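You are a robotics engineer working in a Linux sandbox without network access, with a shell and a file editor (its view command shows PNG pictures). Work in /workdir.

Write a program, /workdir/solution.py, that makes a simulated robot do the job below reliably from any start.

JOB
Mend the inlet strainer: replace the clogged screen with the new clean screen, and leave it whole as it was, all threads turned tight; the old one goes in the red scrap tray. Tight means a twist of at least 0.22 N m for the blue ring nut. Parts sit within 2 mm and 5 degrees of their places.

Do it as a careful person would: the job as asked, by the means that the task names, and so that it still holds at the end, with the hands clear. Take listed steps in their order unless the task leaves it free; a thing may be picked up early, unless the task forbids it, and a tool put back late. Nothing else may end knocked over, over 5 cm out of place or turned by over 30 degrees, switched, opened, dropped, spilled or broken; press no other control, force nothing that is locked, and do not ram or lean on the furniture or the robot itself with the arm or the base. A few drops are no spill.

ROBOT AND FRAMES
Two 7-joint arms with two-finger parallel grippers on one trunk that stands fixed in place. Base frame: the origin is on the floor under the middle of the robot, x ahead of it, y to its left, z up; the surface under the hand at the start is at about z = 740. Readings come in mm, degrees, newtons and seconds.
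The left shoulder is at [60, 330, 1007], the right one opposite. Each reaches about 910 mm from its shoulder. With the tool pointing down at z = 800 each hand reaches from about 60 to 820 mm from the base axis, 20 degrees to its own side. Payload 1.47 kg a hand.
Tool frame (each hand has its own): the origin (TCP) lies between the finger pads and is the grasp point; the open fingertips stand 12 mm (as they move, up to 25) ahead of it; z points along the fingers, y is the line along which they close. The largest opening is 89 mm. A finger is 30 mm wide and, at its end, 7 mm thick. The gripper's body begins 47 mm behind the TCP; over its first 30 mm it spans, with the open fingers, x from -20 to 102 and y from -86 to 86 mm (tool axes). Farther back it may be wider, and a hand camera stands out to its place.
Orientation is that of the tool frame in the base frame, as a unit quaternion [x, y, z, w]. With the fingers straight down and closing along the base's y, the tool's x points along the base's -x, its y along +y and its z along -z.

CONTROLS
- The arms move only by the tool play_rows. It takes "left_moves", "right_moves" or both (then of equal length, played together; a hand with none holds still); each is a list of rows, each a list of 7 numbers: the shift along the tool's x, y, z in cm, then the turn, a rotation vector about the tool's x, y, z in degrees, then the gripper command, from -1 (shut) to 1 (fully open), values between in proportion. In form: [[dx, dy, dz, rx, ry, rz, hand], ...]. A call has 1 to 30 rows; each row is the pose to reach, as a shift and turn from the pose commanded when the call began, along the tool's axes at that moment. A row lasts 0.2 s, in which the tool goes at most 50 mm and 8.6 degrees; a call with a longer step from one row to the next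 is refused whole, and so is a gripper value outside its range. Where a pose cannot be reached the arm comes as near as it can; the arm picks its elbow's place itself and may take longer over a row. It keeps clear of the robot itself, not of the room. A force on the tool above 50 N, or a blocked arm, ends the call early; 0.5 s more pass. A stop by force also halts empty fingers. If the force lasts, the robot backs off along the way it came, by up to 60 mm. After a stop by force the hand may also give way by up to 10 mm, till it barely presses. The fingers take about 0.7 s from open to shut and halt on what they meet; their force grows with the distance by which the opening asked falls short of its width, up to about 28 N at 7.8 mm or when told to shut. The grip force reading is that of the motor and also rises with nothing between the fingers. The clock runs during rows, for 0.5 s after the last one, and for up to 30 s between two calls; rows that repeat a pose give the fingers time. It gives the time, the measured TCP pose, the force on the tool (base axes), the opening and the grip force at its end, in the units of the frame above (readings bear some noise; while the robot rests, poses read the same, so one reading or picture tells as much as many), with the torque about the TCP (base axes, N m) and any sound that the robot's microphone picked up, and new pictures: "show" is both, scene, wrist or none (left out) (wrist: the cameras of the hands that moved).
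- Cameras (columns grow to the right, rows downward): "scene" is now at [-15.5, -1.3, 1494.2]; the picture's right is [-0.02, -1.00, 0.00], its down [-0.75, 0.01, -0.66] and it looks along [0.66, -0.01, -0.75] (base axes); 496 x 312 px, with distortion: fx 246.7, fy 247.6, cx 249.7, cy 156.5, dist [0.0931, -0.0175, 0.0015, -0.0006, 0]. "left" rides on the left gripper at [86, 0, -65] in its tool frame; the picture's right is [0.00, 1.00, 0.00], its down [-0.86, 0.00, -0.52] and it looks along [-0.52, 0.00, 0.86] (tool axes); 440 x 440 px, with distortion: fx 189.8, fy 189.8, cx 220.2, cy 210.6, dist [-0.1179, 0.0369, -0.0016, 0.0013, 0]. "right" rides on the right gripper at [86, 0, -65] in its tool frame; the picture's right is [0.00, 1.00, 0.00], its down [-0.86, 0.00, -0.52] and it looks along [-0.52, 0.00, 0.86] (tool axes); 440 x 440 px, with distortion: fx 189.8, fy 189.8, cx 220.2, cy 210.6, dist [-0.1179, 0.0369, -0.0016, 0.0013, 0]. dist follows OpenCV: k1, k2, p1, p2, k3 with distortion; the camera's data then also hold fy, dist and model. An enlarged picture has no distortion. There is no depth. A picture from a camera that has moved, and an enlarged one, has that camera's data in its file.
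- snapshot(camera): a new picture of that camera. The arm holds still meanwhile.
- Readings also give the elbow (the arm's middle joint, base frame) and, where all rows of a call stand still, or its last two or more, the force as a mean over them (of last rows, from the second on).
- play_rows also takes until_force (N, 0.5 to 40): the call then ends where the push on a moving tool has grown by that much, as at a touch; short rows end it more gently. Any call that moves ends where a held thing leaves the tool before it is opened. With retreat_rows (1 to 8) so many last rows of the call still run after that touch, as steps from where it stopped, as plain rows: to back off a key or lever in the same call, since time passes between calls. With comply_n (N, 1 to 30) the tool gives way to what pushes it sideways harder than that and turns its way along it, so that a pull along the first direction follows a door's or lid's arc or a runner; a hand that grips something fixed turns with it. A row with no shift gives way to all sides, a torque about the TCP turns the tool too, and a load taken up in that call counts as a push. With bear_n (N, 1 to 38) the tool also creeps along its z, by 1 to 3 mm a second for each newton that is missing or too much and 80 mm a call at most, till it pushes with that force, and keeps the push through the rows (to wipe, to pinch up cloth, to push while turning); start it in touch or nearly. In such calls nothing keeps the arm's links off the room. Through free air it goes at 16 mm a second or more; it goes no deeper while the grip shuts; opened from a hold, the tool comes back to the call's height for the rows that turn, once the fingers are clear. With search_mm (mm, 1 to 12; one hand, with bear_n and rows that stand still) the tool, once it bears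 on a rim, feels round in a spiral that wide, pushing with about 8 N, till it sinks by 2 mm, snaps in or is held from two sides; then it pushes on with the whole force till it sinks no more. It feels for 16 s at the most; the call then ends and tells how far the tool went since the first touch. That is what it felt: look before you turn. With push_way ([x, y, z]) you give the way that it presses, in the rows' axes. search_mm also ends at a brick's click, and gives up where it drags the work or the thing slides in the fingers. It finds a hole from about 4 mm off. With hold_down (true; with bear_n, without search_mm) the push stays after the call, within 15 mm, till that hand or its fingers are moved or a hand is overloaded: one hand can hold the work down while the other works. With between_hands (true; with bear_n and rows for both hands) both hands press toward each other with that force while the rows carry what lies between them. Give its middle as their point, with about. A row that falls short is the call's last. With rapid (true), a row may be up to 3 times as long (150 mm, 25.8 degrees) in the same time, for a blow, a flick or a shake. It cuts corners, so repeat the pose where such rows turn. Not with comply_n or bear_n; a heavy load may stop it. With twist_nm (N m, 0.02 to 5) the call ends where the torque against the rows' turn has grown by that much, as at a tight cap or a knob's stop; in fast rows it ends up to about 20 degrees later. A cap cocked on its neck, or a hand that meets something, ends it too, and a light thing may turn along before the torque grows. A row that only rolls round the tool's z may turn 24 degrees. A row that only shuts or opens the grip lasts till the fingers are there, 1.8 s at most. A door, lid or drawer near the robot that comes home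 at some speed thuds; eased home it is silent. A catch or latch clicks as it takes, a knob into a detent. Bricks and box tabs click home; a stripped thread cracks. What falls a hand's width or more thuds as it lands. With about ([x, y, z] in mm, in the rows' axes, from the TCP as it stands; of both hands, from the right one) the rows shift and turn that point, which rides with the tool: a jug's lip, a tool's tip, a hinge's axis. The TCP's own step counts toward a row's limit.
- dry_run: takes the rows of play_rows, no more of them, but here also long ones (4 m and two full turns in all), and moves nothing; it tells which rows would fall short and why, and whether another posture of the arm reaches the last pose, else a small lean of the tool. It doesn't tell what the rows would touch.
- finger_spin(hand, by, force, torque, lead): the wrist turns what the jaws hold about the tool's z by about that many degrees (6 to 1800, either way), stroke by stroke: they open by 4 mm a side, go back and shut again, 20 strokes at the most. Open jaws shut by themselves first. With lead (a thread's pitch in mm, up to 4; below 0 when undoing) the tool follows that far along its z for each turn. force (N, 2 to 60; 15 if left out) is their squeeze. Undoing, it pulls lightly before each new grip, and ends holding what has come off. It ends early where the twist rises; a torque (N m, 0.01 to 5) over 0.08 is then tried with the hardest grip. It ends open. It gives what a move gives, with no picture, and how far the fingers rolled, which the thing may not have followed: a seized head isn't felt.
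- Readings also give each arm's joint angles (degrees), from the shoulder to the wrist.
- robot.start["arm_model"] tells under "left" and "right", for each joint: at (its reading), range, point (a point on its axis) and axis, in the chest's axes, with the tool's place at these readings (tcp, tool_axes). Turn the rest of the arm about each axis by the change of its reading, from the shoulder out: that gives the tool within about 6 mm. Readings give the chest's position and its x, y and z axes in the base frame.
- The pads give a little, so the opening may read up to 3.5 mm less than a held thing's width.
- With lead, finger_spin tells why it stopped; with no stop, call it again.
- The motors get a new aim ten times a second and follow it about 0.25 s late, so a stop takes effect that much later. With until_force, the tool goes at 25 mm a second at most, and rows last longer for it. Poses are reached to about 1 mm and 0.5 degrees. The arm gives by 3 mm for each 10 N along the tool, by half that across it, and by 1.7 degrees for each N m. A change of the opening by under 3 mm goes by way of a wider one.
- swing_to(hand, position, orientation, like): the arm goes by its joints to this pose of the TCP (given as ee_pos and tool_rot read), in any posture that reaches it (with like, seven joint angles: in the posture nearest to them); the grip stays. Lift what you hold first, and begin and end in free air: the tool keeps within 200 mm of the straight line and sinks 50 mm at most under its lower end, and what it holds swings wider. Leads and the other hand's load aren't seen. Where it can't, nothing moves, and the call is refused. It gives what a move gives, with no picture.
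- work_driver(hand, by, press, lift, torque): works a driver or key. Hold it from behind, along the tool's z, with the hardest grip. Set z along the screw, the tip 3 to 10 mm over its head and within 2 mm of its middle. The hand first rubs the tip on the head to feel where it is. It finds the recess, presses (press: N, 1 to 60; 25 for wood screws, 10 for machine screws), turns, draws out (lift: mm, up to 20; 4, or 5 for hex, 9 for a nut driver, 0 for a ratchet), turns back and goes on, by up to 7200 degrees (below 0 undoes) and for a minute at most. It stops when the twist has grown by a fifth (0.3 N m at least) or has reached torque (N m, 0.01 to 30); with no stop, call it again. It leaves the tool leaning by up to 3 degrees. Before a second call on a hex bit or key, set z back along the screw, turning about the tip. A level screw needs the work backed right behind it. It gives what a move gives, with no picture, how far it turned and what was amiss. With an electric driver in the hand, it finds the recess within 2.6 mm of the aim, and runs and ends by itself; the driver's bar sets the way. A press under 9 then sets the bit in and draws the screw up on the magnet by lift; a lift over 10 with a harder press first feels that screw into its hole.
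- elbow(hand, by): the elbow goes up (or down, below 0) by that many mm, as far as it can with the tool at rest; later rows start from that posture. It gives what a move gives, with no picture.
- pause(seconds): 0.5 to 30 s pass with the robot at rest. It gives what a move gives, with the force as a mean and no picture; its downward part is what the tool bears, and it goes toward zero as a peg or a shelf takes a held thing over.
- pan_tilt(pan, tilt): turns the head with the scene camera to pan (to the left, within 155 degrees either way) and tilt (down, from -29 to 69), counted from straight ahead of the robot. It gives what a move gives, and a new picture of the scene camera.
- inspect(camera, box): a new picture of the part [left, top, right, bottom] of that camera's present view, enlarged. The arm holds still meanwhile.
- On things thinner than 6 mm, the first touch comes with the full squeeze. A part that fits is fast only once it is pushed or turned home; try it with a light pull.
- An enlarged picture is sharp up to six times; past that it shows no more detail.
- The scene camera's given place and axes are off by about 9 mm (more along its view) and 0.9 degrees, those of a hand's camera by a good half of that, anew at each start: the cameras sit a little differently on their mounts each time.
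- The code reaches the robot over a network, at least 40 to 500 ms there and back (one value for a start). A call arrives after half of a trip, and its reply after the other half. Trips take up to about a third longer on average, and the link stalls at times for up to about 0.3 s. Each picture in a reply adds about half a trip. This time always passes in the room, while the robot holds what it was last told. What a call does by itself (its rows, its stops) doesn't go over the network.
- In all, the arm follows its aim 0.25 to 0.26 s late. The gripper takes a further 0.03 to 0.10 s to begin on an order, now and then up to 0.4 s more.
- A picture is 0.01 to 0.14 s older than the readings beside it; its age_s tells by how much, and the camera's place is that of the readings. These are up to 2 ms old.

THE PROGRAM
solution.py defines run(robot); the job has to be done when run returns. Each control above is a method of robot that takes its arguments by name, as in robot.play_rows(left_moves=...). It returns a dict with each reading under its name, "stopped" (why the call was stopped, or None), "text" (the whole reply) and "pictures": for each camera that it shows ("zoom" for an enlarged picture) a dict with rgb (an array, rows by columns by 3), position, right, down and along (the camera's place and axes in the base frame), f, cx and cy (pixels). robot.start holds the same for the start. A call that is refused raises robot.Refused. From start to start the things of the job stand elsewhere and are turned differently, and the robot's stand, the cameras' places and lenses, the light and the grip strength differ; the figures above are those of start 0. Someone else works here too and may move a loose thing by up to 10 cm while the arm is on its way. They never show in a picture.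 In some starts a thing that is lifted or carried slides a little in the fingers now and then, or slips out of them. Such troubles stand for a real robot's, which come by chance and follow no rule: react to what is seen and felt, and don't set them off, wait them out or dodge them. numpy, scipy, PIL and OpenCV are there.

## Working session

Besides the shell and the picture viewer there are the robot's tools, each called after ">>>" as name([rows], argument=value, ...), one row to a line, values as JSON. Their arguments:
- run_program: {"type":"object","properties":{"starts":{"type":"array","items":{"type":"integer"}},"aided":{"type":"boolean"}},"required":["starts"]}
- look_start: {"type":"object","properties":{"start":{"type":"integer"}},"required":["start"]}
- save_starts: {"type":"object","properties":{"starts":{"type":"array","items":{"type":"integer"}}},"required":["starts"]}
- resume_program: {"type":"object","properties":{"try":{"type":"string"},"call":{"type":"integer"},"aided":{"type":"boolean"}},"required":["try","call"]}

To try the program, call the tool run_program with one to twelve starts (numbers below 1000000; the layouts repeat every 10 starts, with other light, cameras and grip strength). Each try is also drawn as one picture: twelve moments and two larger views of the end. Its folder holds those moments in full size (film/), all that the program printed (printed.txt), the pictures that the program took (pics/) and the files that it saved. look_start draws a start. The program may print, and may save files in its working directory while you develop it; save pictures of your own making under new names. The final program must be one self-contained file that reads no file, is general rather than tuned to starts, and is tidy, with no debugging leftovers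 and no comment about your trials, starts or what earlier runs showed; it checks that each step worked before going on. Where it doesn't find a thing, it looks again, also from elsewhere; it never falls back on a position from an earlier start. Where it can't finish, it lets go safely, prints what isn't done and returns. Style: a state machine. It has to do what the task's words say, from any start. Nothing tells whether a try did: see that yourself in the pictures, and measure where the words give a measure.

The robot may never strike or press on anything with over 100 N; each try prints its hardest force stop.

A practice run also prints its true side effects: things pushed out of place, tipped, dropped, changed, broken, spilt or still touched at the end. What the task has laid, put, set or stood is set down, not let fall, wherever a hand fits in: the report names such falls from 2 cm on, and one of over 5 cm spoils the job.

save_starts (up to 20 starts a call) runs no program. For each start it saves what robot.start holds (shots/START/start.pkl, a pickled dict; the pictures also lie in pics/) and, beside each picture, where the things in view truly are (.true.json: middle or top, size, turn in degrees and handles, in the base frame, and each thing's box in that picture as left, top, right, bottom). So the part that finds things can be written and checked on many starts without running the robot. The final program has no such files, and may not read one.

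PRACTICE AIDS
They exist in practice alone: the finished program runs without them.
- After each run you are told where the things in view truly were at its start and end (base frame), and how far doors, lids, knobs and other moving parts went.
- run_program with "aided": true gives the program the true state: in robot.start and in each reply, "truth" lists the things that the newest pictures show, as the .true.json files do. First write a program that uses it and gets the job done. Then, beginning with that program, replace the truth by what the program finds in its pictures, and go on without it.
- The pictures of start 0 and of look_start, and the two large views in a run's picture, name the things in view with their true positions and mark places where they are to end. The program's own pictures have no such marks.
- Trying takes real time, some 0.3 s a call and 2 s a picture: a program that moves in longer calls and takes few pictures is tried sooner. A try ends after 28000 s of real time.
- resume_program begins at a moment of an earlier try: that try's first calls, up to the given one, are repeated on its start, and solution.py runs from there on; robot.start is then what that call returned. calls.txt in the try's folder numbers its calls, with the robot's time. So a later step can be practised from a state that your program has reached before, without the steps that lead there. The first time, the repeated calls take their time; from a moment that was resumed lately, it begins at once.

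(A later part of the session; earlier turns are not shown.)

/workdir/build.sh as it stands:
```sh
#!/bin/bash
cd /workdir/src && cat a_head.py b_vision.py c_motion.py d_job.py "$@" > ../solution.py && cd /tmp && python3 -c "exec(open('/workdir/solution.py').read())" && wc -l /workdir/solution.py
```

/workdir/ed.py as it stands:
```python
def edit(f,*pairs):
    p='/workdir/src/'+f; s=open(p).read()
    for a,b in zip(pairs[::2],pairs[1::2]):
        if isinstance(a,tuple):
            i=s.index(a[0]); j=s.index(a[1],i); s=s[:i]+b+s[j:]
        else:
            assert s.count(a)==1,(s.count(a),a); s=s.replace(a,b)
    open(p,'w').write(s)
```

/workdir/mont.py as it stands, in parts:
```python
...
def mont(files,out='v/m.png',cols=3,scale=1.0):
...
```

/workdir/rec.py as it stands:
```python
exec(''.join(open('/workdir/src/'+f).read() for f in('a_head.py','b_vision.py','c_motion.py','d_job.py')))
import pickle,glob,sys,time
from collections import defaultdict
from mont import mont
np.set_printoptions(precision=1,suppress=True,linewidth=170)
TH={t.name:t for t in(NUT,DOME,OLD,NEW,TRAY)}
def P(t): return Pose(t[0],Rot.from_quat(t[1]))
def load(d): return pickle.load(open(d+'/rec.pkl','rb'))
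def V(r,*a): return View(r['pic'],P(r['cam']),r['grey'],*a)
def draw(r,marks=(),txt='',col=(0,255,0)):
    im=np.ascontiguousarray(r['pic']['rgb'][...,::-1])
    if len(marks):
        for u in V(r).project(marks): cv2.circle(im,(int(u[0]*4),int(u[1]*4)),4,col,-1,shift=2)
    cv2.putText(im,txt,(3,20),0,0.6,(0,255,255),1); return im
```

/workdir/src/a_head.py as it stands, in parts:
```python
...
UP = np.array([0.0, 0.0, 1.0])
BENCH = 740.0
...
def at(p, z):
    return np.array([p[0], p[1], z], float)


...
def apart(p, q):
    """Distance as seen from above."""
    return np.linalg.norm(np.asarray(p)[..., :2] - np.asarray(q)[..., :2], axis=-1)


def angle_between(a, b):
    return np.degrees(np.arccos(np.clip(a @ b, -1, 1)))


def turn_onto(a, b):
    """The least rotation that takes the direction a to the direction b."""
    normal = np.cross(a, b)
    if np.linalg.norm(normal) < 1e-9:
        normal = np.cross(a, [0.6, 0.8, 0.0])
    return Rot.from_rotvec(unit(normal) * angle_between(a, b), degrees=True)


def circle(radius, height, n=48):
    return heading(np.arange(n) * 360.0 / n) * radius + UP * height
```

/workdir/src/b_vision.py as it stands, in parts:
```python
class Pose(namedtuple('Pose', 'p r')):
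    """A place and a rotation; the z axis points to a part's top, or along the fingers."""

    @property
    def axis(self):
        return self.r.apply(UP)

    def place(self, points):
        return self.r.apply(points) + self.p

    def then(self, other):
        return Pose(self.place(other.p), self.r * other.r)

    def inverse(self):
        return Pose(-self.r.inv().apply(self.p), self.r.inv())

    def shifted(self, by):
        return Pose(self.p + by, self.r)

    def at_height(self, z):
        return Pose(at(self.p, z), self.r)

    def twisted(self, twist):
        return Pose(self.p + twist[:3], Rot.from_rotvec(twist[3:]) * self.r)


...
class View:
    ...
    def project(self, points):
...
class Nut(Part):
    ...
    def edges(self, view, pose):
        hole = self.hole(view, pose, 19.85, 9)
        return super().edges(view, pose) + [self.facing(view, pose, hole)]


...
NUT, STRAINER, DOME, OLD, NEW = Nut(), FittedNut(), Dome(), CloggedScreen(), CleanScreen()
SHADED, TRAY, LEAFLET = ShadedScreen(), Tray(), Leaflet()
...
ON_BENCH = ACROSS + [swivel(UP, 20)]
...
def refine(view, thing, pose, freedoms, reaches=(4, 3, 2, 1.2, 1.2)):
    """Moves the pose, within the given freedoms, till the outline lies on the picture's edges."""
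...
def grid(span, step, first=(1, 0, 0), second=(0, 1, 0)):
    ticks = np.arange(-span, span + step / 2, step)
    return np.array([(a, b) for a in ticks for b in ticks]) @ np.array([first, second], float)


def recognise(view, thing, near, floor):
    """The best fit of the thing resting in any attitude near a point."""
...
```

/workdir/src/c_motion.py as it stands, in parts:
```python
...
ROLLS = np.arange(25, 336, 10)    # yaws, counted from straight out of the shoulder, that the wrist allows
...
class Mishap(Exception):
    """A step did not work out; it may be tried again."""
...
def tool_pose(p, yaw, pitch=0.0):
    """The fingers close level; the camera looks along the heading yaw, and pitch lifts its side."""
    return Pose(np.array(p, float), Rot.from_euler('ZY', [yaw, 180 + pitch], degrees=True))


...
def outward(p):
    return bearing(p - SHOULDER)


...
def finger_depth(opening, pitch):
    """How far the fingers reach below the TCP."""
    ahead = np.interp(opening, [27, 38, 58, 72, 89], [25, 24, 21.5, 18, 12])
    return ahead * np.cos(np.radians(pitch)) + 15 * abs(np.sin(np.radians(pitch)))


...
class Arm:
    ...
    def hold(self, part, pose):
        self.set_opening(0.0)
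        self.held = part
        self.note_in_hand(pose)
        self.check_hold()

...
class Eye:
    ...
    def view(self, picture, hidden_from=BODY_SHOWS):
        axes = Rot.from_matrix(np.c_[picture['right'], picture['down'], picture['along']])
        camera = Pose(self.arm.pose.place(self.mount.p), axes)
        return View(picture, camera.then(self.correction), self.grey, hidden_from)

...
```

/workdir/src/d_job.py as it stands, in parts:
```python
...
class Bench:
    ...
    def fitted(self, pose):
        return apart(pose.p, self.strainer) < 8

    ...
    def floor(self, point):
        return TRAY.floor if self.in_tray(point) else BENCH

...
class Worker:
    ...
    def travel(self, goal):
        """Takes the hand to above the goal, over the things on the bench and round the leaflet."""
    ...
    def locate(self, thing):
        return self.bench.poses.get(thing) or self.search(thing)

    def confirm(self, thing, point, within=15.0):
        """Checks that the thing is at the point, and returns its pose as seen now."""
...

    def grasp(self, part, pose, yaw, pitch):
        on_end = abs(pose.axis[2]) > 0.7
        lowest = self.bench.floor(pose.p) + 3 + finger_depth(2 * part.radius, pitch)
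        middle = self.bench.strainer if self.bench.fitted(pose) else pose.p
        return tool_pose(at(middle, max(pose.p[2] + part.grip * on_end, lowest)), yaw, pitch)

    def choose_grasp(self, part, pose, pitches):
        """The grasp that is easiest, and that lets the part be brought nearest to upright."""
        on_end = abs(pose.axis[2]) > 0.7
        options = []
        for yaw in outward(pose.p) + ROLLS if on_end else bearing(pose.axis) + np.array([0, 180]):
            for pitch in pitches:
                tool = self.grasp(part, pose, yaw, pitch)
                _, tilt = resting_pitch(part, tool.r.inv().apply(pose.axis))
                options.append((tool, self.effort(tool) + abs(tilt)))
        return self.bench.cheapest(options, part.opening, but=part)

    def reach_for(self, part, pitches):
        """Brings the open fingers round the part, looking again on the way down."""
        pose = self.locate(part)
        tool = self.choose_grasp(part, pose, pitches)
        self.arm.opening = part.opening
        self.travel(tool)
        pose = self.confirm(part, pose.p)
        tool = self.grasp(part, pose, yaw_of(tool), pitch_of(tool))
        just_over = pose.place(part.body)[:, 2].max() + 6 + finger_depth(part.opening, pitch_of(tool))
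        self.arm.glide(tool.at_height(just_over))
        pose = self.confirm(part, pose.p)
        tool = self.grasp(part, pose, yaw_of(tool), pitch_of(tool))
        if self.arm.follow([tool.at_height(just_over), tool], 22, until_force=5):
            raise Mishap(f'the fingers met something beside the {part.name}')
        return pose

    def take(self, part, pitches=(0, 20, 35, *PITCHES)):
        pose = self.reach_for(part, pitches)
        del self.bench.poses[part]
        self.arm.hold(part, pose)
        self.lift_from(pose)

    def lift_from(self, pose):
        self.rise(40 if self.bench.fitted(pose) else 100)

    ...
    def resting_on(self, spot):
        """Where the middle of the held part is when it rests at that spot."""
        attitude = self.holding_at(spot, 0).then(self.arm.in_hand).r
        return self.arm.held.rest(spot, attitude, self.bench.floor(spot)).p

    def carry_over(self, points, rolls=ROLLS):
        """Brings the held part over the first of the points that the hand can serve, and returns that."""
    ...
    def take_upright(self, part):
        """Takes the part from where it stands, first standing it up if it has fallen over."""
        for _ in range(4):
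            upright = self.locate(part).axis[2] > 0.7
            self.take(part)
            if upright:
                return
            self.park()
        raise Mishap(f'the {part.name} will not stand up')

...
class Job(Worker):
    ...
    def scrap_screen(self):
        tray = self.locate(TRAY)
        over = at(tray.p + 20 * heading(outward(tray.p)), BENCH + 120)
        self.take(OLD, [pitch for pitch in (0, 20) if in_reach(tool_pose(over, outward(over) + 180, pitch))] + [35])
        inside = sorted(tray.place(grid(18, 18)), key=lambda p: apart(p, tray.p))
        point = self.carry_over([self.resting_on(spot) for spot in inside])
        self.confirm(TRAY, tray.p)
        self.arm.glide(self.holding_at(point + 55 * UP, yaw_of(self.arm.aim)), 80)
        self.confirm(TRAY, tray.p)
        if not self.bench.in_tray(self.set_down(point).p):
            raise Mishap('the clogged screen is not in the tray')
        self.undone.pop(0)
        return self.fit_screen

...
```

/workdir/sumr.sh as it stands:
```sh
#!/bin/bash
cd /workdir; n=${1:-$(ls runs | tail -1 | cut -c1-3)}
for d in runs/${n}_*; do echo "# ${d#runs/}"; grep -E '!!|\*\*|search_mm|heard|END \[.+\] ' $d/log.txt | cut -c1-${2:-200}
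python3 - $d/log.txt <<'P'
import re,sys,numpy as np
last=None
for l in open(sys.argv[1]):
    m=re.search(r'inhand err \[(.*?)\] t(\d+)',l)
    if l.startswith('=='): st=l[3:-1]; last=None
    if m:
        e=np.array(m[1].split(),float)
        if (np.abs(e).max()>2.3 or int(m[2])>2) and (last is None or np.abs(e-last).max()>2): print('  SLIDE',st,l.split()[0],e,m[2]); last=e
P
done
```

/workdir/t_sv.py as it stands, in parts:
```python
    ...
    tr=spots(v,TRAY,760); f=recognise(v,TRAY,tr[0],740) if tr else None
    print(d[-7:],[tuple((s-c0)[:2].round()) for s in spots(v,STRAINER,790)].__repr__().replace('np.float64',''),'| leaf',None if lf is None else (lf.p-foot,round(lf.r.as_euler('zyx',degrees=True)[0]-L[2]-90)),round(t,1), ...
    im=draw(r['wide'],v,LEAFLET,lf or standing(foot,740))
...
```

>>> run_program(starts=[0,1,2,4,5,6,7,8,9], aided=true)

```text
start 0: the program ran to its end; ended at 1323 s after 750 calls; force stops 0; side effects: none; picture: runs/018_start0/film.png
truly, at the start (base frame, mm): clean screen middle [563.0, 168.0, 765.0], turned -14.0 degrees; clear strainer dome middle [650.0, 160.0, 815.0], turned -90.0 degrees; blue ring nut middle [650.0, 160.0, 787.0], turned -90.0 degrees; clogged screen middle [650.0, 160.0, 811.0], turned -90.0 degrees; red scrap tray top [724.0, -39.0, 744.0], turned -103.0 degrees; red scrap tray middle [724.0, -39.0, 757.0], turned -103.0 degrees
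truly, at the end (base frame, mm): 
Stopped, because the ring nut does not go onto its seat. Not done: the strainer is not closed and tight again.

start 1: the program ran to its end; ended at 375 s after 207 calls; force stops 0; side effects: none; picture: runs/018_start1/film.png
truly, at the start (base frame, mm): clean screen middle [561.0, 27.0, 765.0], turned 38.0 degrees; clear strainer dome middle [600.0, 110.0, 815.0], turned -90.0 degrees; blue ring nut middle [600.0, 110.0, 787.0], turned -90.0 degrees; clogged screen middle [600.0, 110.0, 811.0], turned -90.0 degrees; red scrap tray top [760.0, -83.0, 744.0], turned -72.0 degrees
truly, at the end (base frame, mm): clean screen middle [600.0, 110.0, 811.0], turned 14.0 degrees; clear strainer dome middle [438.0, 67.0, 760.0], turned 55.0 degrees; blue ring nut middle [560.0, 310.0, 749.0], turned 7.0 degrees; clogged screen middle [761.0, -83.0, 769.0], turned 162.0 degrees; red scrap tray top [760.0, -83.0, 744.0], turned -72.0 degrees; strainer leaflet middle [798.0, 235.0, 873.0], turned -100.0 degrees; red scrap tray middle [760.0, -83.0, 757.0], turned -72.0 degrees
Stopped, because the dome is not between the fingers. Not done: the strainer is not closed and tight again.

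start 2: the program ran to its end; ended at 365 s after 171 calls; force stops 0; side effects: none; picture: runs/018_start2/film.png
truly, at the start (base frame, mm): clean screen middle [681.0, 241.0, 765.0], turned 104.0 degrees; clear strainer dome middle [600.0, 160.0, 815.0], turned -90.0 degrees; blue ring nut middle [600.0, 160.0, 787.0], turned -90.0 degrees; clogged screen middle [600.0, 160.0, 811.0], turned -90.0 degrees; red scrap tray top [557.0, -11.0, 744.0], turned -109.0 degrees; red scrap tray middle [557.0, -11.0, 757.0], turned -109.0 degrees
truly, at the end (base frame, mm): clean screen middle [600.0, 161.0, 811.0], turned 95.0 degrees; clear strainer dome middle [600.0, 160.0, 815.0], turned -90.0 degrees; blue ring nut middle [600.0, 160.0, 787.0], turned -76.0 degrees; clogged screen middle [559.0, -12.0, 758.0], turned 161.0 degrees; red scrap tray top [557.0, -12.0, 744.0], turned -109.0 degrees; red scrap tray middle [557.0, -12.0, 757.0], turned -109.0 degrees; strainer leaflet middle [887.0, 111.0, 873.0], turned -97.0 degrees

start 4: the program ran to its end; ended at 417 s after 218 calls; force stops 0; side effects: st bowl on the floor; picture: runs/018_start4/film.png
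truly, at the start (base frame, mm): clean screen middle [687.0, 61.0, 765.0], turned 70.0 degrees; clear strainer dome middle [700.0, 160.0, 815.0], turned -90.0 degrees; blue ring nut middle [700.0, 160.0, 787.0], turned -90.0 degrees; clogged screen middle [700.0, 160.0, 811.0], turned -90.0 degrees; red scrap tray top [697.0, -61.0, 744.0], turned 102.0 degrees; red scrap tray middle [697.0, -61.0, 757.0], turned 102.0 degrees
truly, at the end (base frame, mm): clean screen middle [700.0, 160.0, 811.0], turned 79.0 degrees; clear strainer dome middle [156.0, 327.0, 21.0], turned 110.0 degrees; blue ring nut middle [520.0, 139.0, 749.0], turned -6.0 degrees; clogged screen middle [695.0, -66.0, 769.0], turned -167.0 degrees; red scrap tray top [697.0, -61.0, 744.0], turned 102.0 degrees; red scrap tray middle [697.0, -61.0, 757.0], turned 102.0 degrees
Stopped, because the dome is nowhere to be seen. Not done: the strainer is not closed and tight again.

start 5: the program ran to its end; ended at 338 s after 173 calls; force stops 0; side effects: none; picture: runs/018_start5/film.png
truly, at the start (base frame, mm): clean screen middle [664.0, 182.0, 765.0], turned -133.0 degrees; clear strainer dome middle [650.0, 110.0, 815.0], turned -90.0 degrees; blue ring nut middle [650.0, 110.0, 787.0], turned -90.0 degrees; clogged screen middle [650.0, 110.0, 811.0], turned -90.0 degrees; red scrap tray top [562.0, -34.0, 744.0], turned 161.0 degrees; red scrap tray middle [562.0, -34.0, 757.0], turned 161.0 degrees
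truly, at the end (base frame, mm): clean screen middle [650.0, 110.0, 811.0], turned -140.0 degrees; clear strainer dome middle [650.0, 110.0, 815.0], turned -91.0 degrees; blue ring nut middle [650.0, 110.0, 787.0], turned -76.0 degrees; clogged screen middle [561.0, -33.0, 769.0], turned -106.0 degrees; red scrap tray top [562.0, -35.0, 744.0], turned 161.0 degrees; red scrap tray middle [562.0, -35.0, 757.0], turned 161.0 degrees; strainer leaflet middle [860.0, 179.0, 873.0], turned -89.0 degrees

start 6: the program ran to its end; ended at 313 s after 154 calls; force stops 0; side effects: none; picture: runs/018_start6/film.png
truly, at the start (base frame, mm): clean screen middle [588.0, -63.0, 765.0], turned -2.0 degrees; clear strainer dome middle [700.0, 110.0, 815.0], turned -90.0 degrees; blue ring nut middle [700.0, 110.0, 787.0], turned -90.0 degrees; clogged screen middle [700.0, 110.0, 811.0], turned -90.0 degrees; red scrap tray top [754.0, -84.0, 744.0], turned -102.0 degrees; red scrap tray middle [754.0, -84.0, 757.0], turned -102.0 degrees
truly, at the end (base frame, mm): clean screen middle [588.0, -63.0, 765.0], turned -2.0 degrees; clear strainer dome middle [715.0, 10.0, 761.0], turned 151.0 degrees; blue ring nut middle [520.0, 130.0, 749.0], turned -82.0 degrees; clogged screen middle [715.0, 10.0, 758.0], turned 150.0 degrees; red scrap tray top [754.0, -85.0, 744.0], turned -102.0 degrees; red scrap tray middle [754.0, -85.0, 757.0], turned -102.0 degrees
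Stopped, because the dome is nowhere to be seen. Not done: the clogged screen is not in the scrap tray; the clean screen is not fitted; the strainer is not closed and tight again.

start 7: the program ran to its end; ended at 366 s after 170 calls; force stops 0; side effects: none; picture: runs/018_start7/film.png
truly, at the start (base frame, mm): clean screen middle [710.0, 42.0, 765.0], turned -64.0 degrees; clear strainer dome middle [600.0, 110.0, 815.0], turned -90.0 degrees; blue ring nut middle [600.0, 110.0, 787.0], turned -90.0 degrees; clogged screen middle [600.0, 110.0, 811.0], turned -90.0 degrees; red scrap tray top [461.0, -74.0, 744.0], turned -101.0 degrees; red scrap tray middle [461.0, -74.0, 757.0], turned -101.0 degrees
truly, at the end (base frame, mm): clean screen middle [599.0, 110.0, 811.0], turned -63.0 degrees; clear strainer dome middle [600.0, 110.0, 815.0], turned -90.0 degrees; blue ring nut middle [600.0, 110.0, 787.0], turned -74.0 degrees; clogged screen middle [457.0, -74.0, 769.0], turned -110.0 degrees; red scrap tray top [462.0, -74.0, 744.0], turned -101.0 degrees; red scrap tray middle [462.0, -74.0, 757.0], turned -101.0 degrees; strainer leaflet middle [896.0, 134.0, 873.0], turned -89.0 degrees

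start 8: the program ran to its end; ended at 380 s after 169 calls; force stops 0; side effects: none; picture: runs/018_start8/film.png
truly, at the start (base frame, mm): clean screen middle [614.0, 66.0, 765.0], turned -11.0 degrees; clear strainer dome middle [650.0, 160.0, 815.0], turned -90.0 degrees; blue ring nut middle [650.0, 160.0, 787.0], turned -90.0 degrees; clogged screen middle [650.0, 160.0, 811.0], turned -90.0 degrees; red scrap tray top [657.0, -71.0, 744.0], turned -105.0 degrees; red scrap tray middle [657.0, -71.0, 757.0], turned -105.0 degrees
truly, at the end (base frame, mm): clean screen middle [650.0, 161.0, 811.0], turned 2.0 degrees; clear strainer dome middle [650.0, 160.0, 815.0], turned -90.0 degrees; blue ring nut middle [650.0, 160.0, 787.0], turned -74.0 degrees; clogged screen middle [655.0, -75.0, 769.0], turned 172.0 degrees; red scrap tray top [657.0, -71.0, 744.0], turned -105.0 degrees; red scrap tray middle [657.0, -71.0, 757.0], turned -105.0 degrees

start 9: the program ran to its end; ended at 494 s after 182 calls; force stops 0; side effects: none; picture: runs/018_start9/film.png
truly, at the start (base frame, mm): clean screen middle [500.0, 177.0, 765.0], turned 19.0 degrees; clear strainer dome middle [600.0, 160.0, 815.0], turned -90.0 degrees; blue ring nut middle [600.0, 160.0, 787.0], turned -90.0 degrees; clogged screen middle [600.0, 160.0, 811.0], turned -90.0 degrees; red scrap tray top [492.0, -8.0, 744.0], turned -24.0 degrees; red scrap tray middle [492.0, -8.0, 757.0], turned -24.0 degrees
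truly, at the end (base frame, mm): clean screen middle [600.0, 160.0, 811.0], turned 21.0 degrees; clear strainer dome middle [600.0, 161.0, 815.0], turned -87.0 degrees; blue ring nut middle [600.0, 160.0, 787.0], turned 105.0 degrees; clogged screen middle [491.0, -7.0, 769.0], turned -111.0 degrees; red scrap tray top [492.0, -8.0, 744.0], turned -24.0 degrees; red scrap tray middle [492.0, -8.0, 757.0], turned -24.0 degrees; strainer leaflet middle [849.0, 294.0, 873.0], turned -84.0 degrees
```

```bash
cd /workdir && ./sumr.sh | grep -v SLIDE
```

```text
# 018_start0
  ** INJECT ['remove_nut', 2]
   41 play_ 114.6 [579.6 269.2 903.4] y-22 p-0.2 J152 f [ 0.2 -0.1  0.1] w 0.0 inhand err [  33.4 -121.1  137.8] t180  ['heard: thud']
!! MISHAP the arm fell short of its aim
  ** ADOPT clogged screen [ 0.1  0.  -2.6] 1.8 err [-0.1 -1.1 -1.4]
  ** ADOPT ring nut [-1.4  0.   1.5] 0.4 err [ 0.8  0.5 -1.7]
  ** ADOPT ring nut [-1.3  0.   1.5] 0.6 err [ 1.2  0.3 -1.8]
!! MISHAP the ring nut will not stand up
  ** ADOPT ring nut [-1.4  0.   1.6] 0.5 err [ 1.6  0.1 -1.6]
  ** ADOPT ring nut [-1.3  0.   1.6] 0.4 err [ 0.7 -0.3 -2.1]
!! MISHAP the ring nut will not stand up
  ** PECKS ring nut 6 False gap 9.9
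  ** ADOPT ring nut [-0.1  0.   0.1] 0.4 err [ 0.3  0.2 -0.8]
  ** ADOPT ring nut [ 0.2  0.  -0.3] 0.3 err [ 0.1  0.1 -0.3]
  ** PECKS ring nut 14 False gap 10.2
!! MISHAP the ring nut does not go onto its seat
  ** ADOPT ring nut [-1.2  0.   1.8] 0.6 err [ 1.1 -0.1 -1.3]
  ** PECKS ring nut 7 False gap 11.4
  ** ADOPT ring nut [ 0.2  0.  -0.2] 0.6 err [-0.1 -0.2  0.3]
  ** ADOPT ring nut [ 0.1  0.  -0. ] 0.2 err [-0.1 -0.   0.1]
  ** PECKS ring nut 15 False gap 10.0
!! MISHAP the ring nut does not go onto its seat
  ** ADOPT ring nut [-1.5  0.   1.7] 0.7 err [ 1.9 -0.4 -1.6]
  ** ADOPT ring nut [-1.2  0.   1.7] 0.7 err [ 1.7 -0.3 -2. ]
  ** PECKS ring nut 7 False gap 10.0
  ** ADOPT ring nut [-0.8  0.   0.2] 0.5 err [ 0.5 -0.2 -0.3]
  ** ADOPT ring nut [ 0.4  0.  -0.6] 0.6 err [-0.1 -0.3 -0.2]
  ** PECKS ring nut 14 False gap 10.9
!! MISHAP the ring nut does not go onto its seat
  ** ADOPT ring nut [-1.5  0.   2. ] 0.4 err [ 0.8  0.4 -1.7]
  ** ADOPT ring nut [-2.6 -0.   2.5] 0.8 err [ 1.7  0.3 -2.6]
  ** PECKS ring nut 6 False gap 10.3
  ** ADOPT ring nut [0.  0.  0.4] 0.1 err [ 0.5 -0.4  0.4]
  ** ADOPT ring nut [ 0.4  0.  -0.4] 0.7 err [0.2 0.1 0.7]
  ** PECKS ring nut 14 False gap 9.6
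!! MISHAP the ring nut does not go onto its seat
END ['the strainer is not closed and tight again'] cpu 52
# 018_start1
  ** INJECT ['remove_dome', 2]
!! MISHAP the arm fell short of its aim
!! MISHAP the scrap tray is not where it should be
  ** ADOPT clogged screen [-1.6  0.   2.2] 0.3 err [-0.   0.2 -0.8]
  ** MOVED clean screen [561.  27. 765.] [514.  90. 765.] 0
!! MISHAP the clean screen is not where it should be
!! MISHAP the dome is not between the fingers
  ** MOVED dome [433.  60. 761.] [435.  64. 761.] 94
!! MISHAP the dome is not between the fingers
!! MISHAP the dome is not between the fingers
!! MISHAP the dome is not between the fingers
!! MISHAP the dome is not between the fingers
!! MISHAP the dome is not between the fingers
END ['the strainer is not closed and tight again'] cpu 13
# 018_start2
  ** INJECT ['scrap_screen', 2]
   73 play_ 167.2 [581.6  73.3 874.5] y-56 p0.1 J139 f [-0.8  0.4 -0.5] w 0.3 inhand err [-66.  -90.8 103. ] t90  ['heard: thud']
!! MISHAP the arm fell short of its aim
# 018_start4
  ** ADOPT dome [ 1.1  0.  -1.5] 0.5 err [-0.5 -0.  -0.1]
  ** INJECT ['fit_dome', 2]
   117 play_ 223.5 [595.3 264.2 905.5] y-101 p-0.2 J82 f [ 0.4  0.5 -0.3] w 0.0 inhand err [  14.4 -301.9  141.6] t76  ['heard: thud']
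!! MISHAP the arm fell short of its aim
   118 pause 225.7 [595.3 264.2 905.5] y-101 p-0.2 J82 f [-0.4  0.2 -0.1] w 0.0   ['heard: thud, thud']
!! MISHAP the dome is nowhere to be seen
!! MISHAP the dome is nowhere to be seen
!! MISHAP the dome is nowhere to be seen
!! MISHAP the dome is nowhere to be seen
!! MISHAP the dome is nowhere to be seen
END ['the strainer is not closed and tight again'] cpu 9
# 018_start5
  ** INJECT ['fit_nut', 2]
   137 play_ 242.8 [579.7 220.3 902.1] y-106 p0.0 J81 f [-0.3 -0.3  0.6] w 0.1 inhand err [ -8.9  11.1 137.3] t0  ['heard: thud']
!! MISHAP the arm fell short of its aim
# 018_start6
  ** INJECT ['remove_dome', 1]
  ** MOVED clogged screen [700. 110. 811.] [715.  10. 758.] 94
!! MISHAP the dome is not between the fingers
!! MISHAP the dome is nowhere to be seen
!! MISHAP the dome is nowhere to be seen
!! MISHAP the dome is nowhere to be seen
!! MISHAP the dome is nowhere to be seen
!! MISHAP the dome is nowhere to be seen
END ['the clogged screen is not in the scrap tray', 'the clean screen is not fitted', 'the strainer is not closed and tight again'] cpu 4
# 018_start7
  ** INJECT ['scrap_screen', 2]
!! MISHAP the clogged screen is not between the fingers
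# 018_start8
  ** INJECT ['fit_screen', 2]
!! MISHAP the clean screen is not between the fingers
# 018_start9
  ** INJECT ['remove_nut', 1]
!! MISHAP the ring nut is not between the fingers
!! MISHAP the ring nut has not come off its thread
  ** ADOPT ring nut [-1.   0.   2.7] 0.4 err [ 0.9 -0.1 -0.1]
```

```bash
cd /workdir && sed -n '/== fit_nut/,$p' runs/018_start0/log.txt | grep -E 'spy|until|w 5|heldfit' | cut -c1-150 | head -48; sed -n '/== fit_dome/,$p' runs/018_start1/log.txt | cut -c1-150 | head -12; grep -B3 'tray is not where' runs/018_start1/log.txt | cut -c1-150; grep -m1 'spy scrap' runs/018_start1/log.txt;  sed -n '/== remove_nut/,/== remove_dome/p' runs/018_start9/log.txt | grep -E 'spy|finge' | cut -c1-220
```

```text
  spy ring nut [503.2 169.8 749. ] -> True [503.6 169.5 749. ] 180 q 0.83 [0.83] err [-0.4  0.5  0. ]
  spy ring nut [503.6 169.5 749. ] -> True [503.7 169.4 749. ] 0 q 0.89 [0.89] err [-0.3  0.4  0. ]
   130 play_ until_force 260.7 [503.5 168.8 768.9] y-115 p-33.9 J41 f [-0.4  0.1  0.5] w 82.0   
   131 play_ 262.7 [503.2 168.6 768.9] y-115 p-33.9 J41 f [-0.5  0.1  0.4] w 57.6   
   132 play_ 265.3 [503.4 170.2 906.3] y-115 p-33.9 J53 f [-0.2  0.2  0.1] w 57.6 inhand err [0.2 0.2 0.3] t180  
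   134 play_ 267.8 [490.   78.1 906.8] y-95 p-33.7 J73 f [ 0.4 -0.1  0.2] w 57.6 inhand err [-0.1 -0.1 -0. ] t180  
  heldfit ring nut [-1.1  0.1  1.2] 0.2 q 0.89
   136 play_ 271.1 [490.5  78.5 814.4] y-95 p-33.7 J61 f [ 0.5 -0.7  0.2] w 57.6 inhand err [-0.2 -0.5  0.7] t180  
  heldfit ring nut [-1.4  0.1  1.5] 0.4 q 0.9
   138 play_ 274.2 [490.8  81.3 789.1] y-95 p-33.3 J58 f [ 0.1  0.3 -1.2] w 57.6 inhand err [ 1.2  0.2 -1.1] t179  
   139 play_ until_force 277.8 [490.4  80.5 769.1] y-95 p-33.3 J55 f [0.  0.6 0.4] w 57.6 inhand err [ 1.   0.6 -1. ] t179 stopped in row 13 (left han
  spy ring nut [490.   79.7 749. ] -> True [490.5  81.1 749. ] 180 q 0.84 [0.84] err [0.5 0.1 0. ]
  spy ring nut [490.5  81.1 749. ] -> True [490.6  80.8 749. ] 180 q 0.83 [0.83] err [ 0.6 -0.2  0. ]
  spy ring nut [490.6  80.8 749. ] -> True [490.3  81.3 749. ] 0 q 0.89 [0.89] err [0.3 0.3 0. ]
   149 play_ until_force 290.6 [489.9  81.4 769.8] y-95 p-33.8 J54 f [1.1 0.3 0. ] w 81.6   
   150 play_ 292.5 [489.8  81.4 769.8] y-95 p-33.8 J54 f [0.3 0.1 0.8] w 57.5   
   151 play_ 295.1 [489.8  82.4 908.6] y-95 p-33.8 J73 f [-0.3 -1.1 -0.5] w 57.5 inhand err [-0.4  0.2  0. ] t180  
   153 play_ 297.0 [488.9  80.  908.3] y-95 p-33.7 J74 f [-0.1  0.4 -1.1] w 57.5 inhand err [0.3 0.1 0.4] t180  
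  heldfit ring nut [-1.1 -0.   1. ] 0.2 q 0.88
   155 play_ 300.4 [490.2  80.8 814.5] y-95 p-33.9 J61 f [-0.2  0.1 -1.6] w 57.5 inhand err [-0.8 -0.1  0.2] t180  
  heldfit ring nut [-0.8 -0.   1. ] 0.0 q 0.87
   157 play_ 303.7 [490.5  79.4 790. ] y-95 p-33.7 J58 f [-0.1 -0.1  0.3] w 57.5 inhand err [-0.2  0.6  0.4] t180  
   158 play_ until_force 307.3 [491.   79.5 769.7] y-95 p-33.7 J55 f [ 0.1 -0.1  0.6] w 57.5 inhand err [-0.4  0.1  0.2] t180 stopped in row 13 (left 
  spy ring nut [490.   79.7 749. ] -> True [491.   78.6 749. ] 180 q 0.83 [0.83] err [ 0.  -0.4  0. ]
  spy ring nut [491.   78.6 749. ] -> True [491.2  78.4 749. ] 180 q 0.83 [0.83] err [ 0.2 -0.6  0. ]
  spy ring nut [491.2  78.4 749. ] -> True [491.   78.6 749. ] 0 q 0.86 [0.86] err [ 0.  -0.4  0. ]
   168 play_ until_force 320.2 [491.9  79.2 769.2] y-95 p-33.7 J55 f [ 0.6 -1.   0.2] w 81.7   
   169 play_ 322.1 [491.3  79.1 769.2] y-95 p-33.7 J55 f [-0.3  0.  -0.5] w 57.4   
   170 play_ 324.6 [490.5  78.9 907. ] y-95 p-33.7 J73 f [0.1 0.2 0.2] w 57.4 inhand err [ 0.4 -0.5 -0.5] t180  
   172 play_ 326.6 [490.3  80.  907.8] y-95 p-33.7 J73 f [ 0.1  0.5 -0.5] w 57.4 inhand err [ 0.2 -0.3 -0.6] t180  
  heldfit ring nut [-0.7 -0.   0.8] 0.3 q 0.87
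   174 play_ 329.9 [489.8  79.5 814.8] y-95 p-33.7 J61 f [ 0.4  0.2 -0.1] w 57.4 inhand err [-0.2  0.3 -0.4] t180  
  heldfit ring nut [-1.3  0.1  1.5] 0.6 q 0.88
   176 play_ 333.0 [490.4  82.6 789.1] y-95 p-33.3 J58 f [0.5 0.1 0.3] w 57.4 inhand err [ 1.1 -0.3 -1.4] t180  
   177 play_ until_force 336.6 [490.8  81.3 769.4] y-95 p-33.3 J55 f [ 0.1 -0.4 -0.1] w 57.4 inhand err [ 1.5  0.3 -1.4] t180 stopped in row 13 (left 
  spy ring nut [490.   79.7 749. ] -> True [490.3  81.3 749. ] 180 q 0.83 [0.83] err [-0.7  0.3  0. ]
  spy ring nut [490.3  81.3 749. ] -> True [491.   81.1 749. ] 180 q 0.83 [0.83] err [-0.   0.1  0. ]
  spy ring nut [491.   81.1 749. ] -> True [490.8  81.7 749. ] 0 q 0.85 [0.85] err [-0.2  0.7  0. ]
   187 play_ until_force 349.5 [491.2  81.6 768.8] y-95 p-33.8 J54 f [-0.1  0.3  0.2] w 81.6   
   188 play_ 351.4 [491.5  81.  769.3] y-95 p-33.8 J55 f [0.3 0.2 0.8] w 56.9   
   189 play_ 354.0 [490.9  82.  907.7] y-95 p-33.7 J73 f [ 0.9  0.  -0.2] w 56.9 inhand err [0.5 0.  0.1] t180  
   191 play_ 356.0 [489.7  79.6 907.3] y-95 p-33.7 J73 f [ 0.   0.4 -0.8] w 56.9 inhand err [-0.2  0.3  0.1] t180  
  heldfit ring nut [-1.   0.2  1. ] 0.3 q 0.91
   193 play_ 359.4 [490.4  78.5 814.4] y-95 p-33.7 J62 f [-0.2  0.1  0.1] w 56.9 inhand err [-0.1 -0.4  0.2] t180  
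  heldfit ring nut [-1.1  0.   1. ] 0.3 q 0.91
   195 play_ 362.7 [490.1  78.8 789. ] y-95 p-33.7 J58 f [-0.1 -0.5 -1.1] w 56.9 inhand err [-0.6 -0.1  0. ] t180  
   196 play_ until_force 366.4 [490.1  79.5 769.2] y-95 p-33.7 J55 f [0.6 0.4 0.5] w 56.9 inhand err [-0.2 -0.1  0. ] t180 stopped in row 13 (left han
  spy ring nut [490.   79.7 749. ] -> True [490.3  79.8 749. ] 180 q 0.83 [0.83] err [ 0.3 -0.2  0. ]
== fit_dome
   135 play_ 260.4 [432.3  60.7 883.3] y-210 p-33.9 J5 f [ 0.1 -0.1 -0.5] w 61.9   
   136 swing 261.3 [432.6  60.7 883.5] y-210 p-33.8 J5 f [0.2 0.1 0.8] w 61.9   
  spy dome [432.9  60.2 760.7] -> True [432.7  60.4 760.7] 94 q 1.0 [1.0] err [-0.3  0.4 -0.3]
   138 play_ 263.8 [431.9  60.1 816. ] y-210 p-34.0 J4 f [ 0.   0.3 -0.9] w 61.9   
  spy dome [432.7  60.4 760.7] -> True [432.7  60.1 760.7] 94 q 1.0 [1.0] err [-0.3  0.1 -0.3]
   140 play_ until_force 267.7 [432.5  59.9 771.7] y-210 p-33.8 J4 f [ 0.8 -0.8 -0.2] w 61.9   
   141 play_ 269.6 [432.5  59.9 771.9] y-210 p-33.8 J4 f [ 0.2 -0.5  0.6] w 44.0   
!! MISHAP the dome is not between the fingers
== recover
   142 pause 271.9 [432.5  59.9 771.9] y-210 p-33.8 J4 f [-0.5 -1.1  0.2] w 44.0   
  ** MOVED dome [433.  60. 761.] [435.  64. 761.] 94
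   70 play_ 161.8 [600.  109.8 872.1] y-77 p34.8 J126 f [-1.  -0.1  0.6] w 25.9 inhand err [-1.3  0.1  1.6] t0  
   72 play_ 168.0 [772.8 -98.5 872.3] y-196 p35.0 J27 f [ 0.6 -0.3  0.1] w 25.9 inhand err [-1.3  0.5  1.8] t0  
  spy scrap tray [772.6 -98.9 757.5] -> True [760.7 -82.9 757.5] 0 q 0.66 [0.66] err [0.7 0.1 0.5]
!! MISHAP the scrap tray is not where it should be
  spy scrap tray [768.5 -46.8 765. ] -> True [772.6 -98.9 757.5] 0 q 0.48 [0.48] err [ 12.6 -15.9   0.5]
  spy ring nut [599.8 160.  787. ] -> True [599.9 160.4 787.5] 0 q 1.0 [0.2, 1.0] err [-0.1  0.4  0.5]
  spy ring nut [599.9 160.4 787.5] -> True [599.4 160.1 787.4] 0 q 1.0 [0.3, 1.0] err [-0.6  0.1  0.4]
   31 finge 100.7 [600.2 159.4 814.1] y-12 p-0.3 J167 f [ 0.3 -0.3  0.4] w 57.7  it has come off its thread and is still held ['fingers rolled: -761.0', 'strokes: 6']
!! MISHAP the ring nut is not between the fingers
  spy ring nut [602.7 159.2 750. ] -> True [599.8 160.1 792.4] 0 q 1.0 [0.31, 1.0] err [-0.2  0.1 -0.6]
  spy ring nut [599.8 160.1 792.4] -> True [600.1 160.  793. ] 0 q 1.0 [0.22, 1.0] err [ 0.1 -0.  -0. ]
  spy ring nut [600.1 160.  793. ] -> True [600.7 160.3 793.2] 0 q 1.0 [0.36, 1.0] err [0.7 0.3 0.2]
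   44 finge 170.0 [599.3 160.1 811. ] y-186 p-0.3 J11 f [ 0.8  0.4 -1. ] w 71.6  it turns too hard, or the strokes slip, at about 1.09 N m ['fingers rolled: -239.0', 'strokes: 5']
  spy ring nut [594.8 160.8 750. ] -> True [599.7 159.9 793.3] 0 q 1.0 [0.31, 1.0] err [-0.3 -0.1  0.3]
  spy ring nut [599.7 159.9 793.3] -> True [599.7 159.9 792.9] 0 q 1.0 [0.23, 1.0] err [-0.3 -0.1 -0.1]
  spy ring nut [599.7 159.9 792.9] -> True [599.2 160.1 793. ] 0 q 1.0 [0.32, 1.0] err [-0.8  0.1  0. ]
   57 finge 219.8 [601.3 159.7 818. ] y-14 p0.1 J169 f [ 0.7  0.4 -0.5] w 57.4  it has come off its thread and is still held ['fingers rolled: -391.0', 'strokes: 4']
  spy ring nut [559.8 360.  749. ] -> True [558.6 360.7 749. ] 0 q 0.99 [0.99] err [-0.4 -0.3  0. ]
```

```bash
cd /workdir && cat > t1.py <<'E'
from rec import *
ims=[]
for d,ns in (('018_start0',(127,129,135)),('016_start73',None)):
  R=load('runs/'+d)
  if ns is None: ns=[r['n'] for r in R if apart(r['truth']['ring nut'][0],r['tool'][0])<5 and r['truth']['ring nut'][0][2]<760 and 'dist' not in r['pic']][-2:]
  for r in R:
    if r['n'] in ns:
        c,t,_=r['truth']['ring nut']; p=Pose(c,turn_onto(UP,UP if t<90 else -UP))
        ims.append(draw(r,p.place(np.vstack([circle(19.85,9,24),circle(24,-9,36)])),f"{r['n']} t{t}"))
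mont(ims,cols=3,scale=0.9)
E
python3 t1.py
```

```text
(no output)
```

View /workdir/v/m.png

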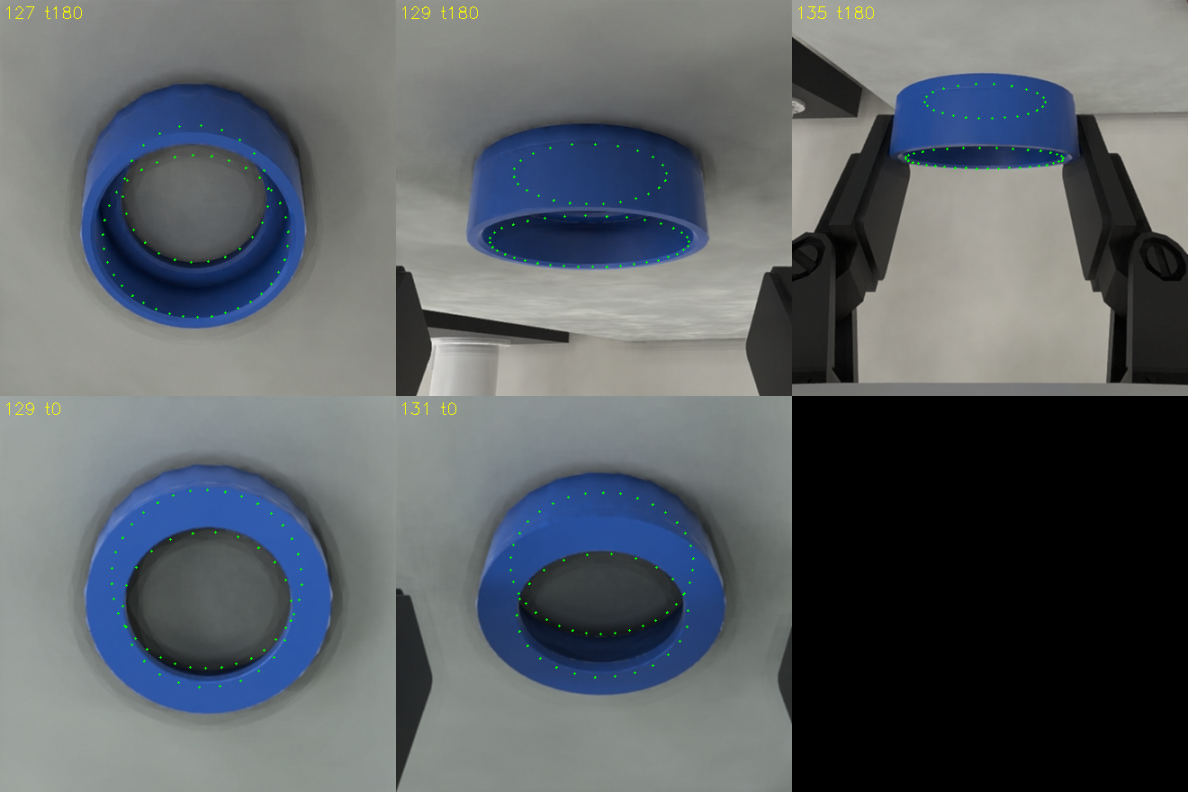

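```bash
cd /workdir && python3 - <<'E'
from ed import edit
edit('b_vision.py',"""        hole = self.hole(view, pose, 19.85, 9)
""","""        \"\"\"Its hole is narrow at the top and wide at the threaded end.\"\"\"
        from_top = (view.camera.p - pose.p) @ pose.axis > 0
        hole = self.hole(view, pose, 19.85, 9) if from_top else self.hole(view, pose, 25.6, -9)
""")
E
cat > t1.py <<'E'
from rec import *
for d in ('018_start0',):
  for r in load('runs/'+d)[:60]:
    c,t,_=r['truth']['ring nut']
    if c[2]<752 and 'dist' not in r['pic'] and not r['held'] and np.abs(V(r).project(c)-220).max()<90:
        v=V(r); f=recognise(v,NUT,c,BENCH)
        print(r['n'],t,round(angle_between(f.pose.axis,UP)),[round(refine(v,NUT,Pose(c,turn_onto(UP,a)),ON_BENCH).quality,2) for a in(UP,-UP)])
E
python3 t1.py | sed 's/np.float64//g'
```

```text
44 180 180 [(0.81), (0.98)]
127 180 180 [(0.83), (0.99)]
129 180 0 [(0.89), (0.87)]
142 180 180 [(0.83), (0.99)]
146 180 180 [(0.82), (1.0)]
148 180 0 [(0.89), (0.87)]
161 180 180 [(0.83), (0.99)]
165 180 180 [(0.83), (0.99)]
167 180 0 [(0.87), (0.82)]
180 180 180 [(0.83), (0.99)]
184 180 180 [(0.82), (0.99)]
186 180 0 [(0.85), (0.83)]
```

```bash
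cd /workdir && python3 - <<'E'
from ed import edit
edit('d_job.py',
('    def grasp(self','    def choose_grasp'),'''    def grasp(self, part, pose, yaw, pitch):
        middle = at(self.bench.strainer, pose.p[2]) if self.bench.fitted(pose) else pose.p
        point = middle + (part.grip * UP if pose.on_end else min(part.grip, 8) * pose.axis)
        lowest = self.bench.floor(pose.p) + 3 + finger_depth(2 * part.radius, pitch)
        return tool_pose(at(point, max(point[2], lowest)), yaw, pitch)

''',
"""        on_end = abs(pose.axis[2]) > 0.7
        options = []
        for yaw in outward(pose.p) + ROLLS if on_end else""","""        options = []
        for yaw in outward(pose.p) + ROLLS if pose.on_end else""",
('        pose = self.locate(part)\n        tool = self.choose','        tool = self.grasp(part, pose, yaw_of'),'''        planned = self.locate(part)
        tool = self.choose_grasp(part, planned, pitches)
        self.arm.opening = part.opening
        self.travel(tool)
        pose = self.confirm(part, planned.p)
        if abs(pose.axis @ planned.axis) < 0.97:
            raise Mishap(f'the {part.name} has been turned')
''',
"""        pose = self.confirm(part, pose.p)
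""","""        pose = Pose(self.confirm(part, pose.p).p, pose.r)
""",
"""        self.arm.hold(part, pose)
        self.lift_from(pose)
""","""        self.arm.hold(part, pose)
        self.lift_from(pose)
        return pose
""",
"""            upright = self.locate(part).axis[2] > 0.7
            self.take(part)
            if upright:
""","""            if self.take(part).axis[2] > 0.7:
""",
"""        inside = sorted(tray.place(grid(18, 18)), key=lambda p: apart(p, tray.p))
        point = self.carry_over([self.resting_on(spot) for spot in inside])
        self.confirm(TRAY, tray.p)
""","""        for within in (40, 15):
            inside = sorted(tray.place(grid(18, 18)), key=lambda p: apart(p, tray.p))
            point = self.carry_over([self.resting_on(spot) for spot in inside])
            tray = self.confirm(TRAY, tray.p, within)
""")
edit('b_vision.py',"""    def place(self, points):""","""    @property
    def on_end(self):
        return abs(self.axis[2]) > 0.7

    def place(self, points):""")
E
cat > src/z_fault.py <<'E'
FAULTS={0:{('remove_nut',2):0.6},1:{('remove_dome',2):0.6},2:{('remove_nut',2):0.5},3:{('fit_dome',1):0.7},4:{('remove_nut',2):0.45},
5:{('remove_dome',2):0.8},6:{('fit_screen',2):0.8},7:{('scrap_screen',2):0.75},8:{('fit_nut',2):0.8},9:{('fit_dome',2):0.8}}
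E
./build.sh z_dev.py z_fault.py
```

```text
1379 /workdir/solution.py
```

>>> run_program(starts=[0,1], aided=true)

```text
start 0: the program ran to its end; ended at 366 s after 168 calls; force stops 0; side effects: none; picture: runs/019_start0/film.png
truly, at the start (base frame, mm): clean screen middle [563.0, 168.0, 765.0], turned -14.0 degrees; clear strainer dome middle [650.0, 160.0, 815.0], turned -90.0 degrees; blue ring nut middle [650.0, 160.0, 787.0], turned -90.0 degrees; clogged screen middle [650.0, 160.0, 811.0], turned -90.0 degrees; red scrap tray top [724.0, -39.0, 744.0], turned -103.0 degrees; red scrap tray middle [724.0, -39.0, 757.0], turned -103.0 degrees
truly, at the end (base frame, mm): clean screen middle [651.0, 160.0, 811.0], turned -12.0 degrees; clear strainer dome middle [650.0, 160.0, 815.0], turned -90.0 degrees; blue ring nut middle [650.0, 160.0, 787.0], turned 9.0 degrees; clogged screen middle [726.0, -39.0, 769.0], turned 133.0 degrees; red scrap tray top [724.0, -39.0, 744.0], turned -103.0 degrees; red scrap tray middle [724.0, -39.0, 757.0], turned -103.0 degrees

start 1: the program ran to its end; ended at 385 s after 180 calls; force stops 0; side effects: none; picture: runs/019_start1/film.png
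truly, at the start (base frame, mm): clean screen middle [561.0, 27.0, 765.0], turned 38.0 degrees; clear strainer dome middle [600.0, 110.0, 815.0], turned -90.0 degrees; blue ring nut middle [600.0, 110.0, 787.0], turned -90.0 degrees; clogged screen middle [600.0, 110.0, 811.0], turned -90.0 degrees; red scrap tray top [760.0, -83.0, 744.0], turned -72.0 degrees
truly, at the end (base frame, mm): clean screen middle [600.0, 110.0, 811.0], turned 47.0 degrees; clear strainer dome middle [600.0, 110.0, 815.0], turned -93.0 degrees; blue ring nut middle [600.0, 110.0, 787.0], turned -6.0 degrees; clogged screen middle [761.0, -83.0, 769.0], turned 162.0 degrees; red scrap tray top [760.0, -83.0, 744.0], turned -72.0 degrees; strainer leaflet middle [798.0, 235.0, 873.0], turned -100.0 degrees; red scrap tray middle [760.0, -83.0, 757.0], turned -72.0 degrees
```

```bash
cd /workdir && ./sumr.sh | grep -v SLIDE | cut -c1-150
```

```text
# 019_start0
  ** INJECT ['remove_nut', 2]
   41 play_ 114.9 [579.2 270.1 903.6] y-22 p0.2 J152 f [ 0.5  0.2 -0.1] w 0.1 inhand err [  9.3 -12.9 138.2] t0  ['heard: thud']
!! MISHAP the arm fell short of its aim
  ** ADOPT clogged screen [-0.2  0.  -3.4] 2.5 err [ 0.2 -0.1 -0.2]
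  ** MOVED dome [470.  40. 769.] [407.  78. 769.] 0
!! MISHAP the dome is not where it should be
# 019_start1
  ** INJECT ['remove_dome', 2]
   62 play_ 147.3 [493.9  39.2 906. ] y-60 p-0.1 J147 f [-0.3  0.9 -0.6] w 0.0 inhand err [ -88.8 -151.1  138.2] t94  ['heard: thud']
!! MISHAP the arm fell short of its aim
```

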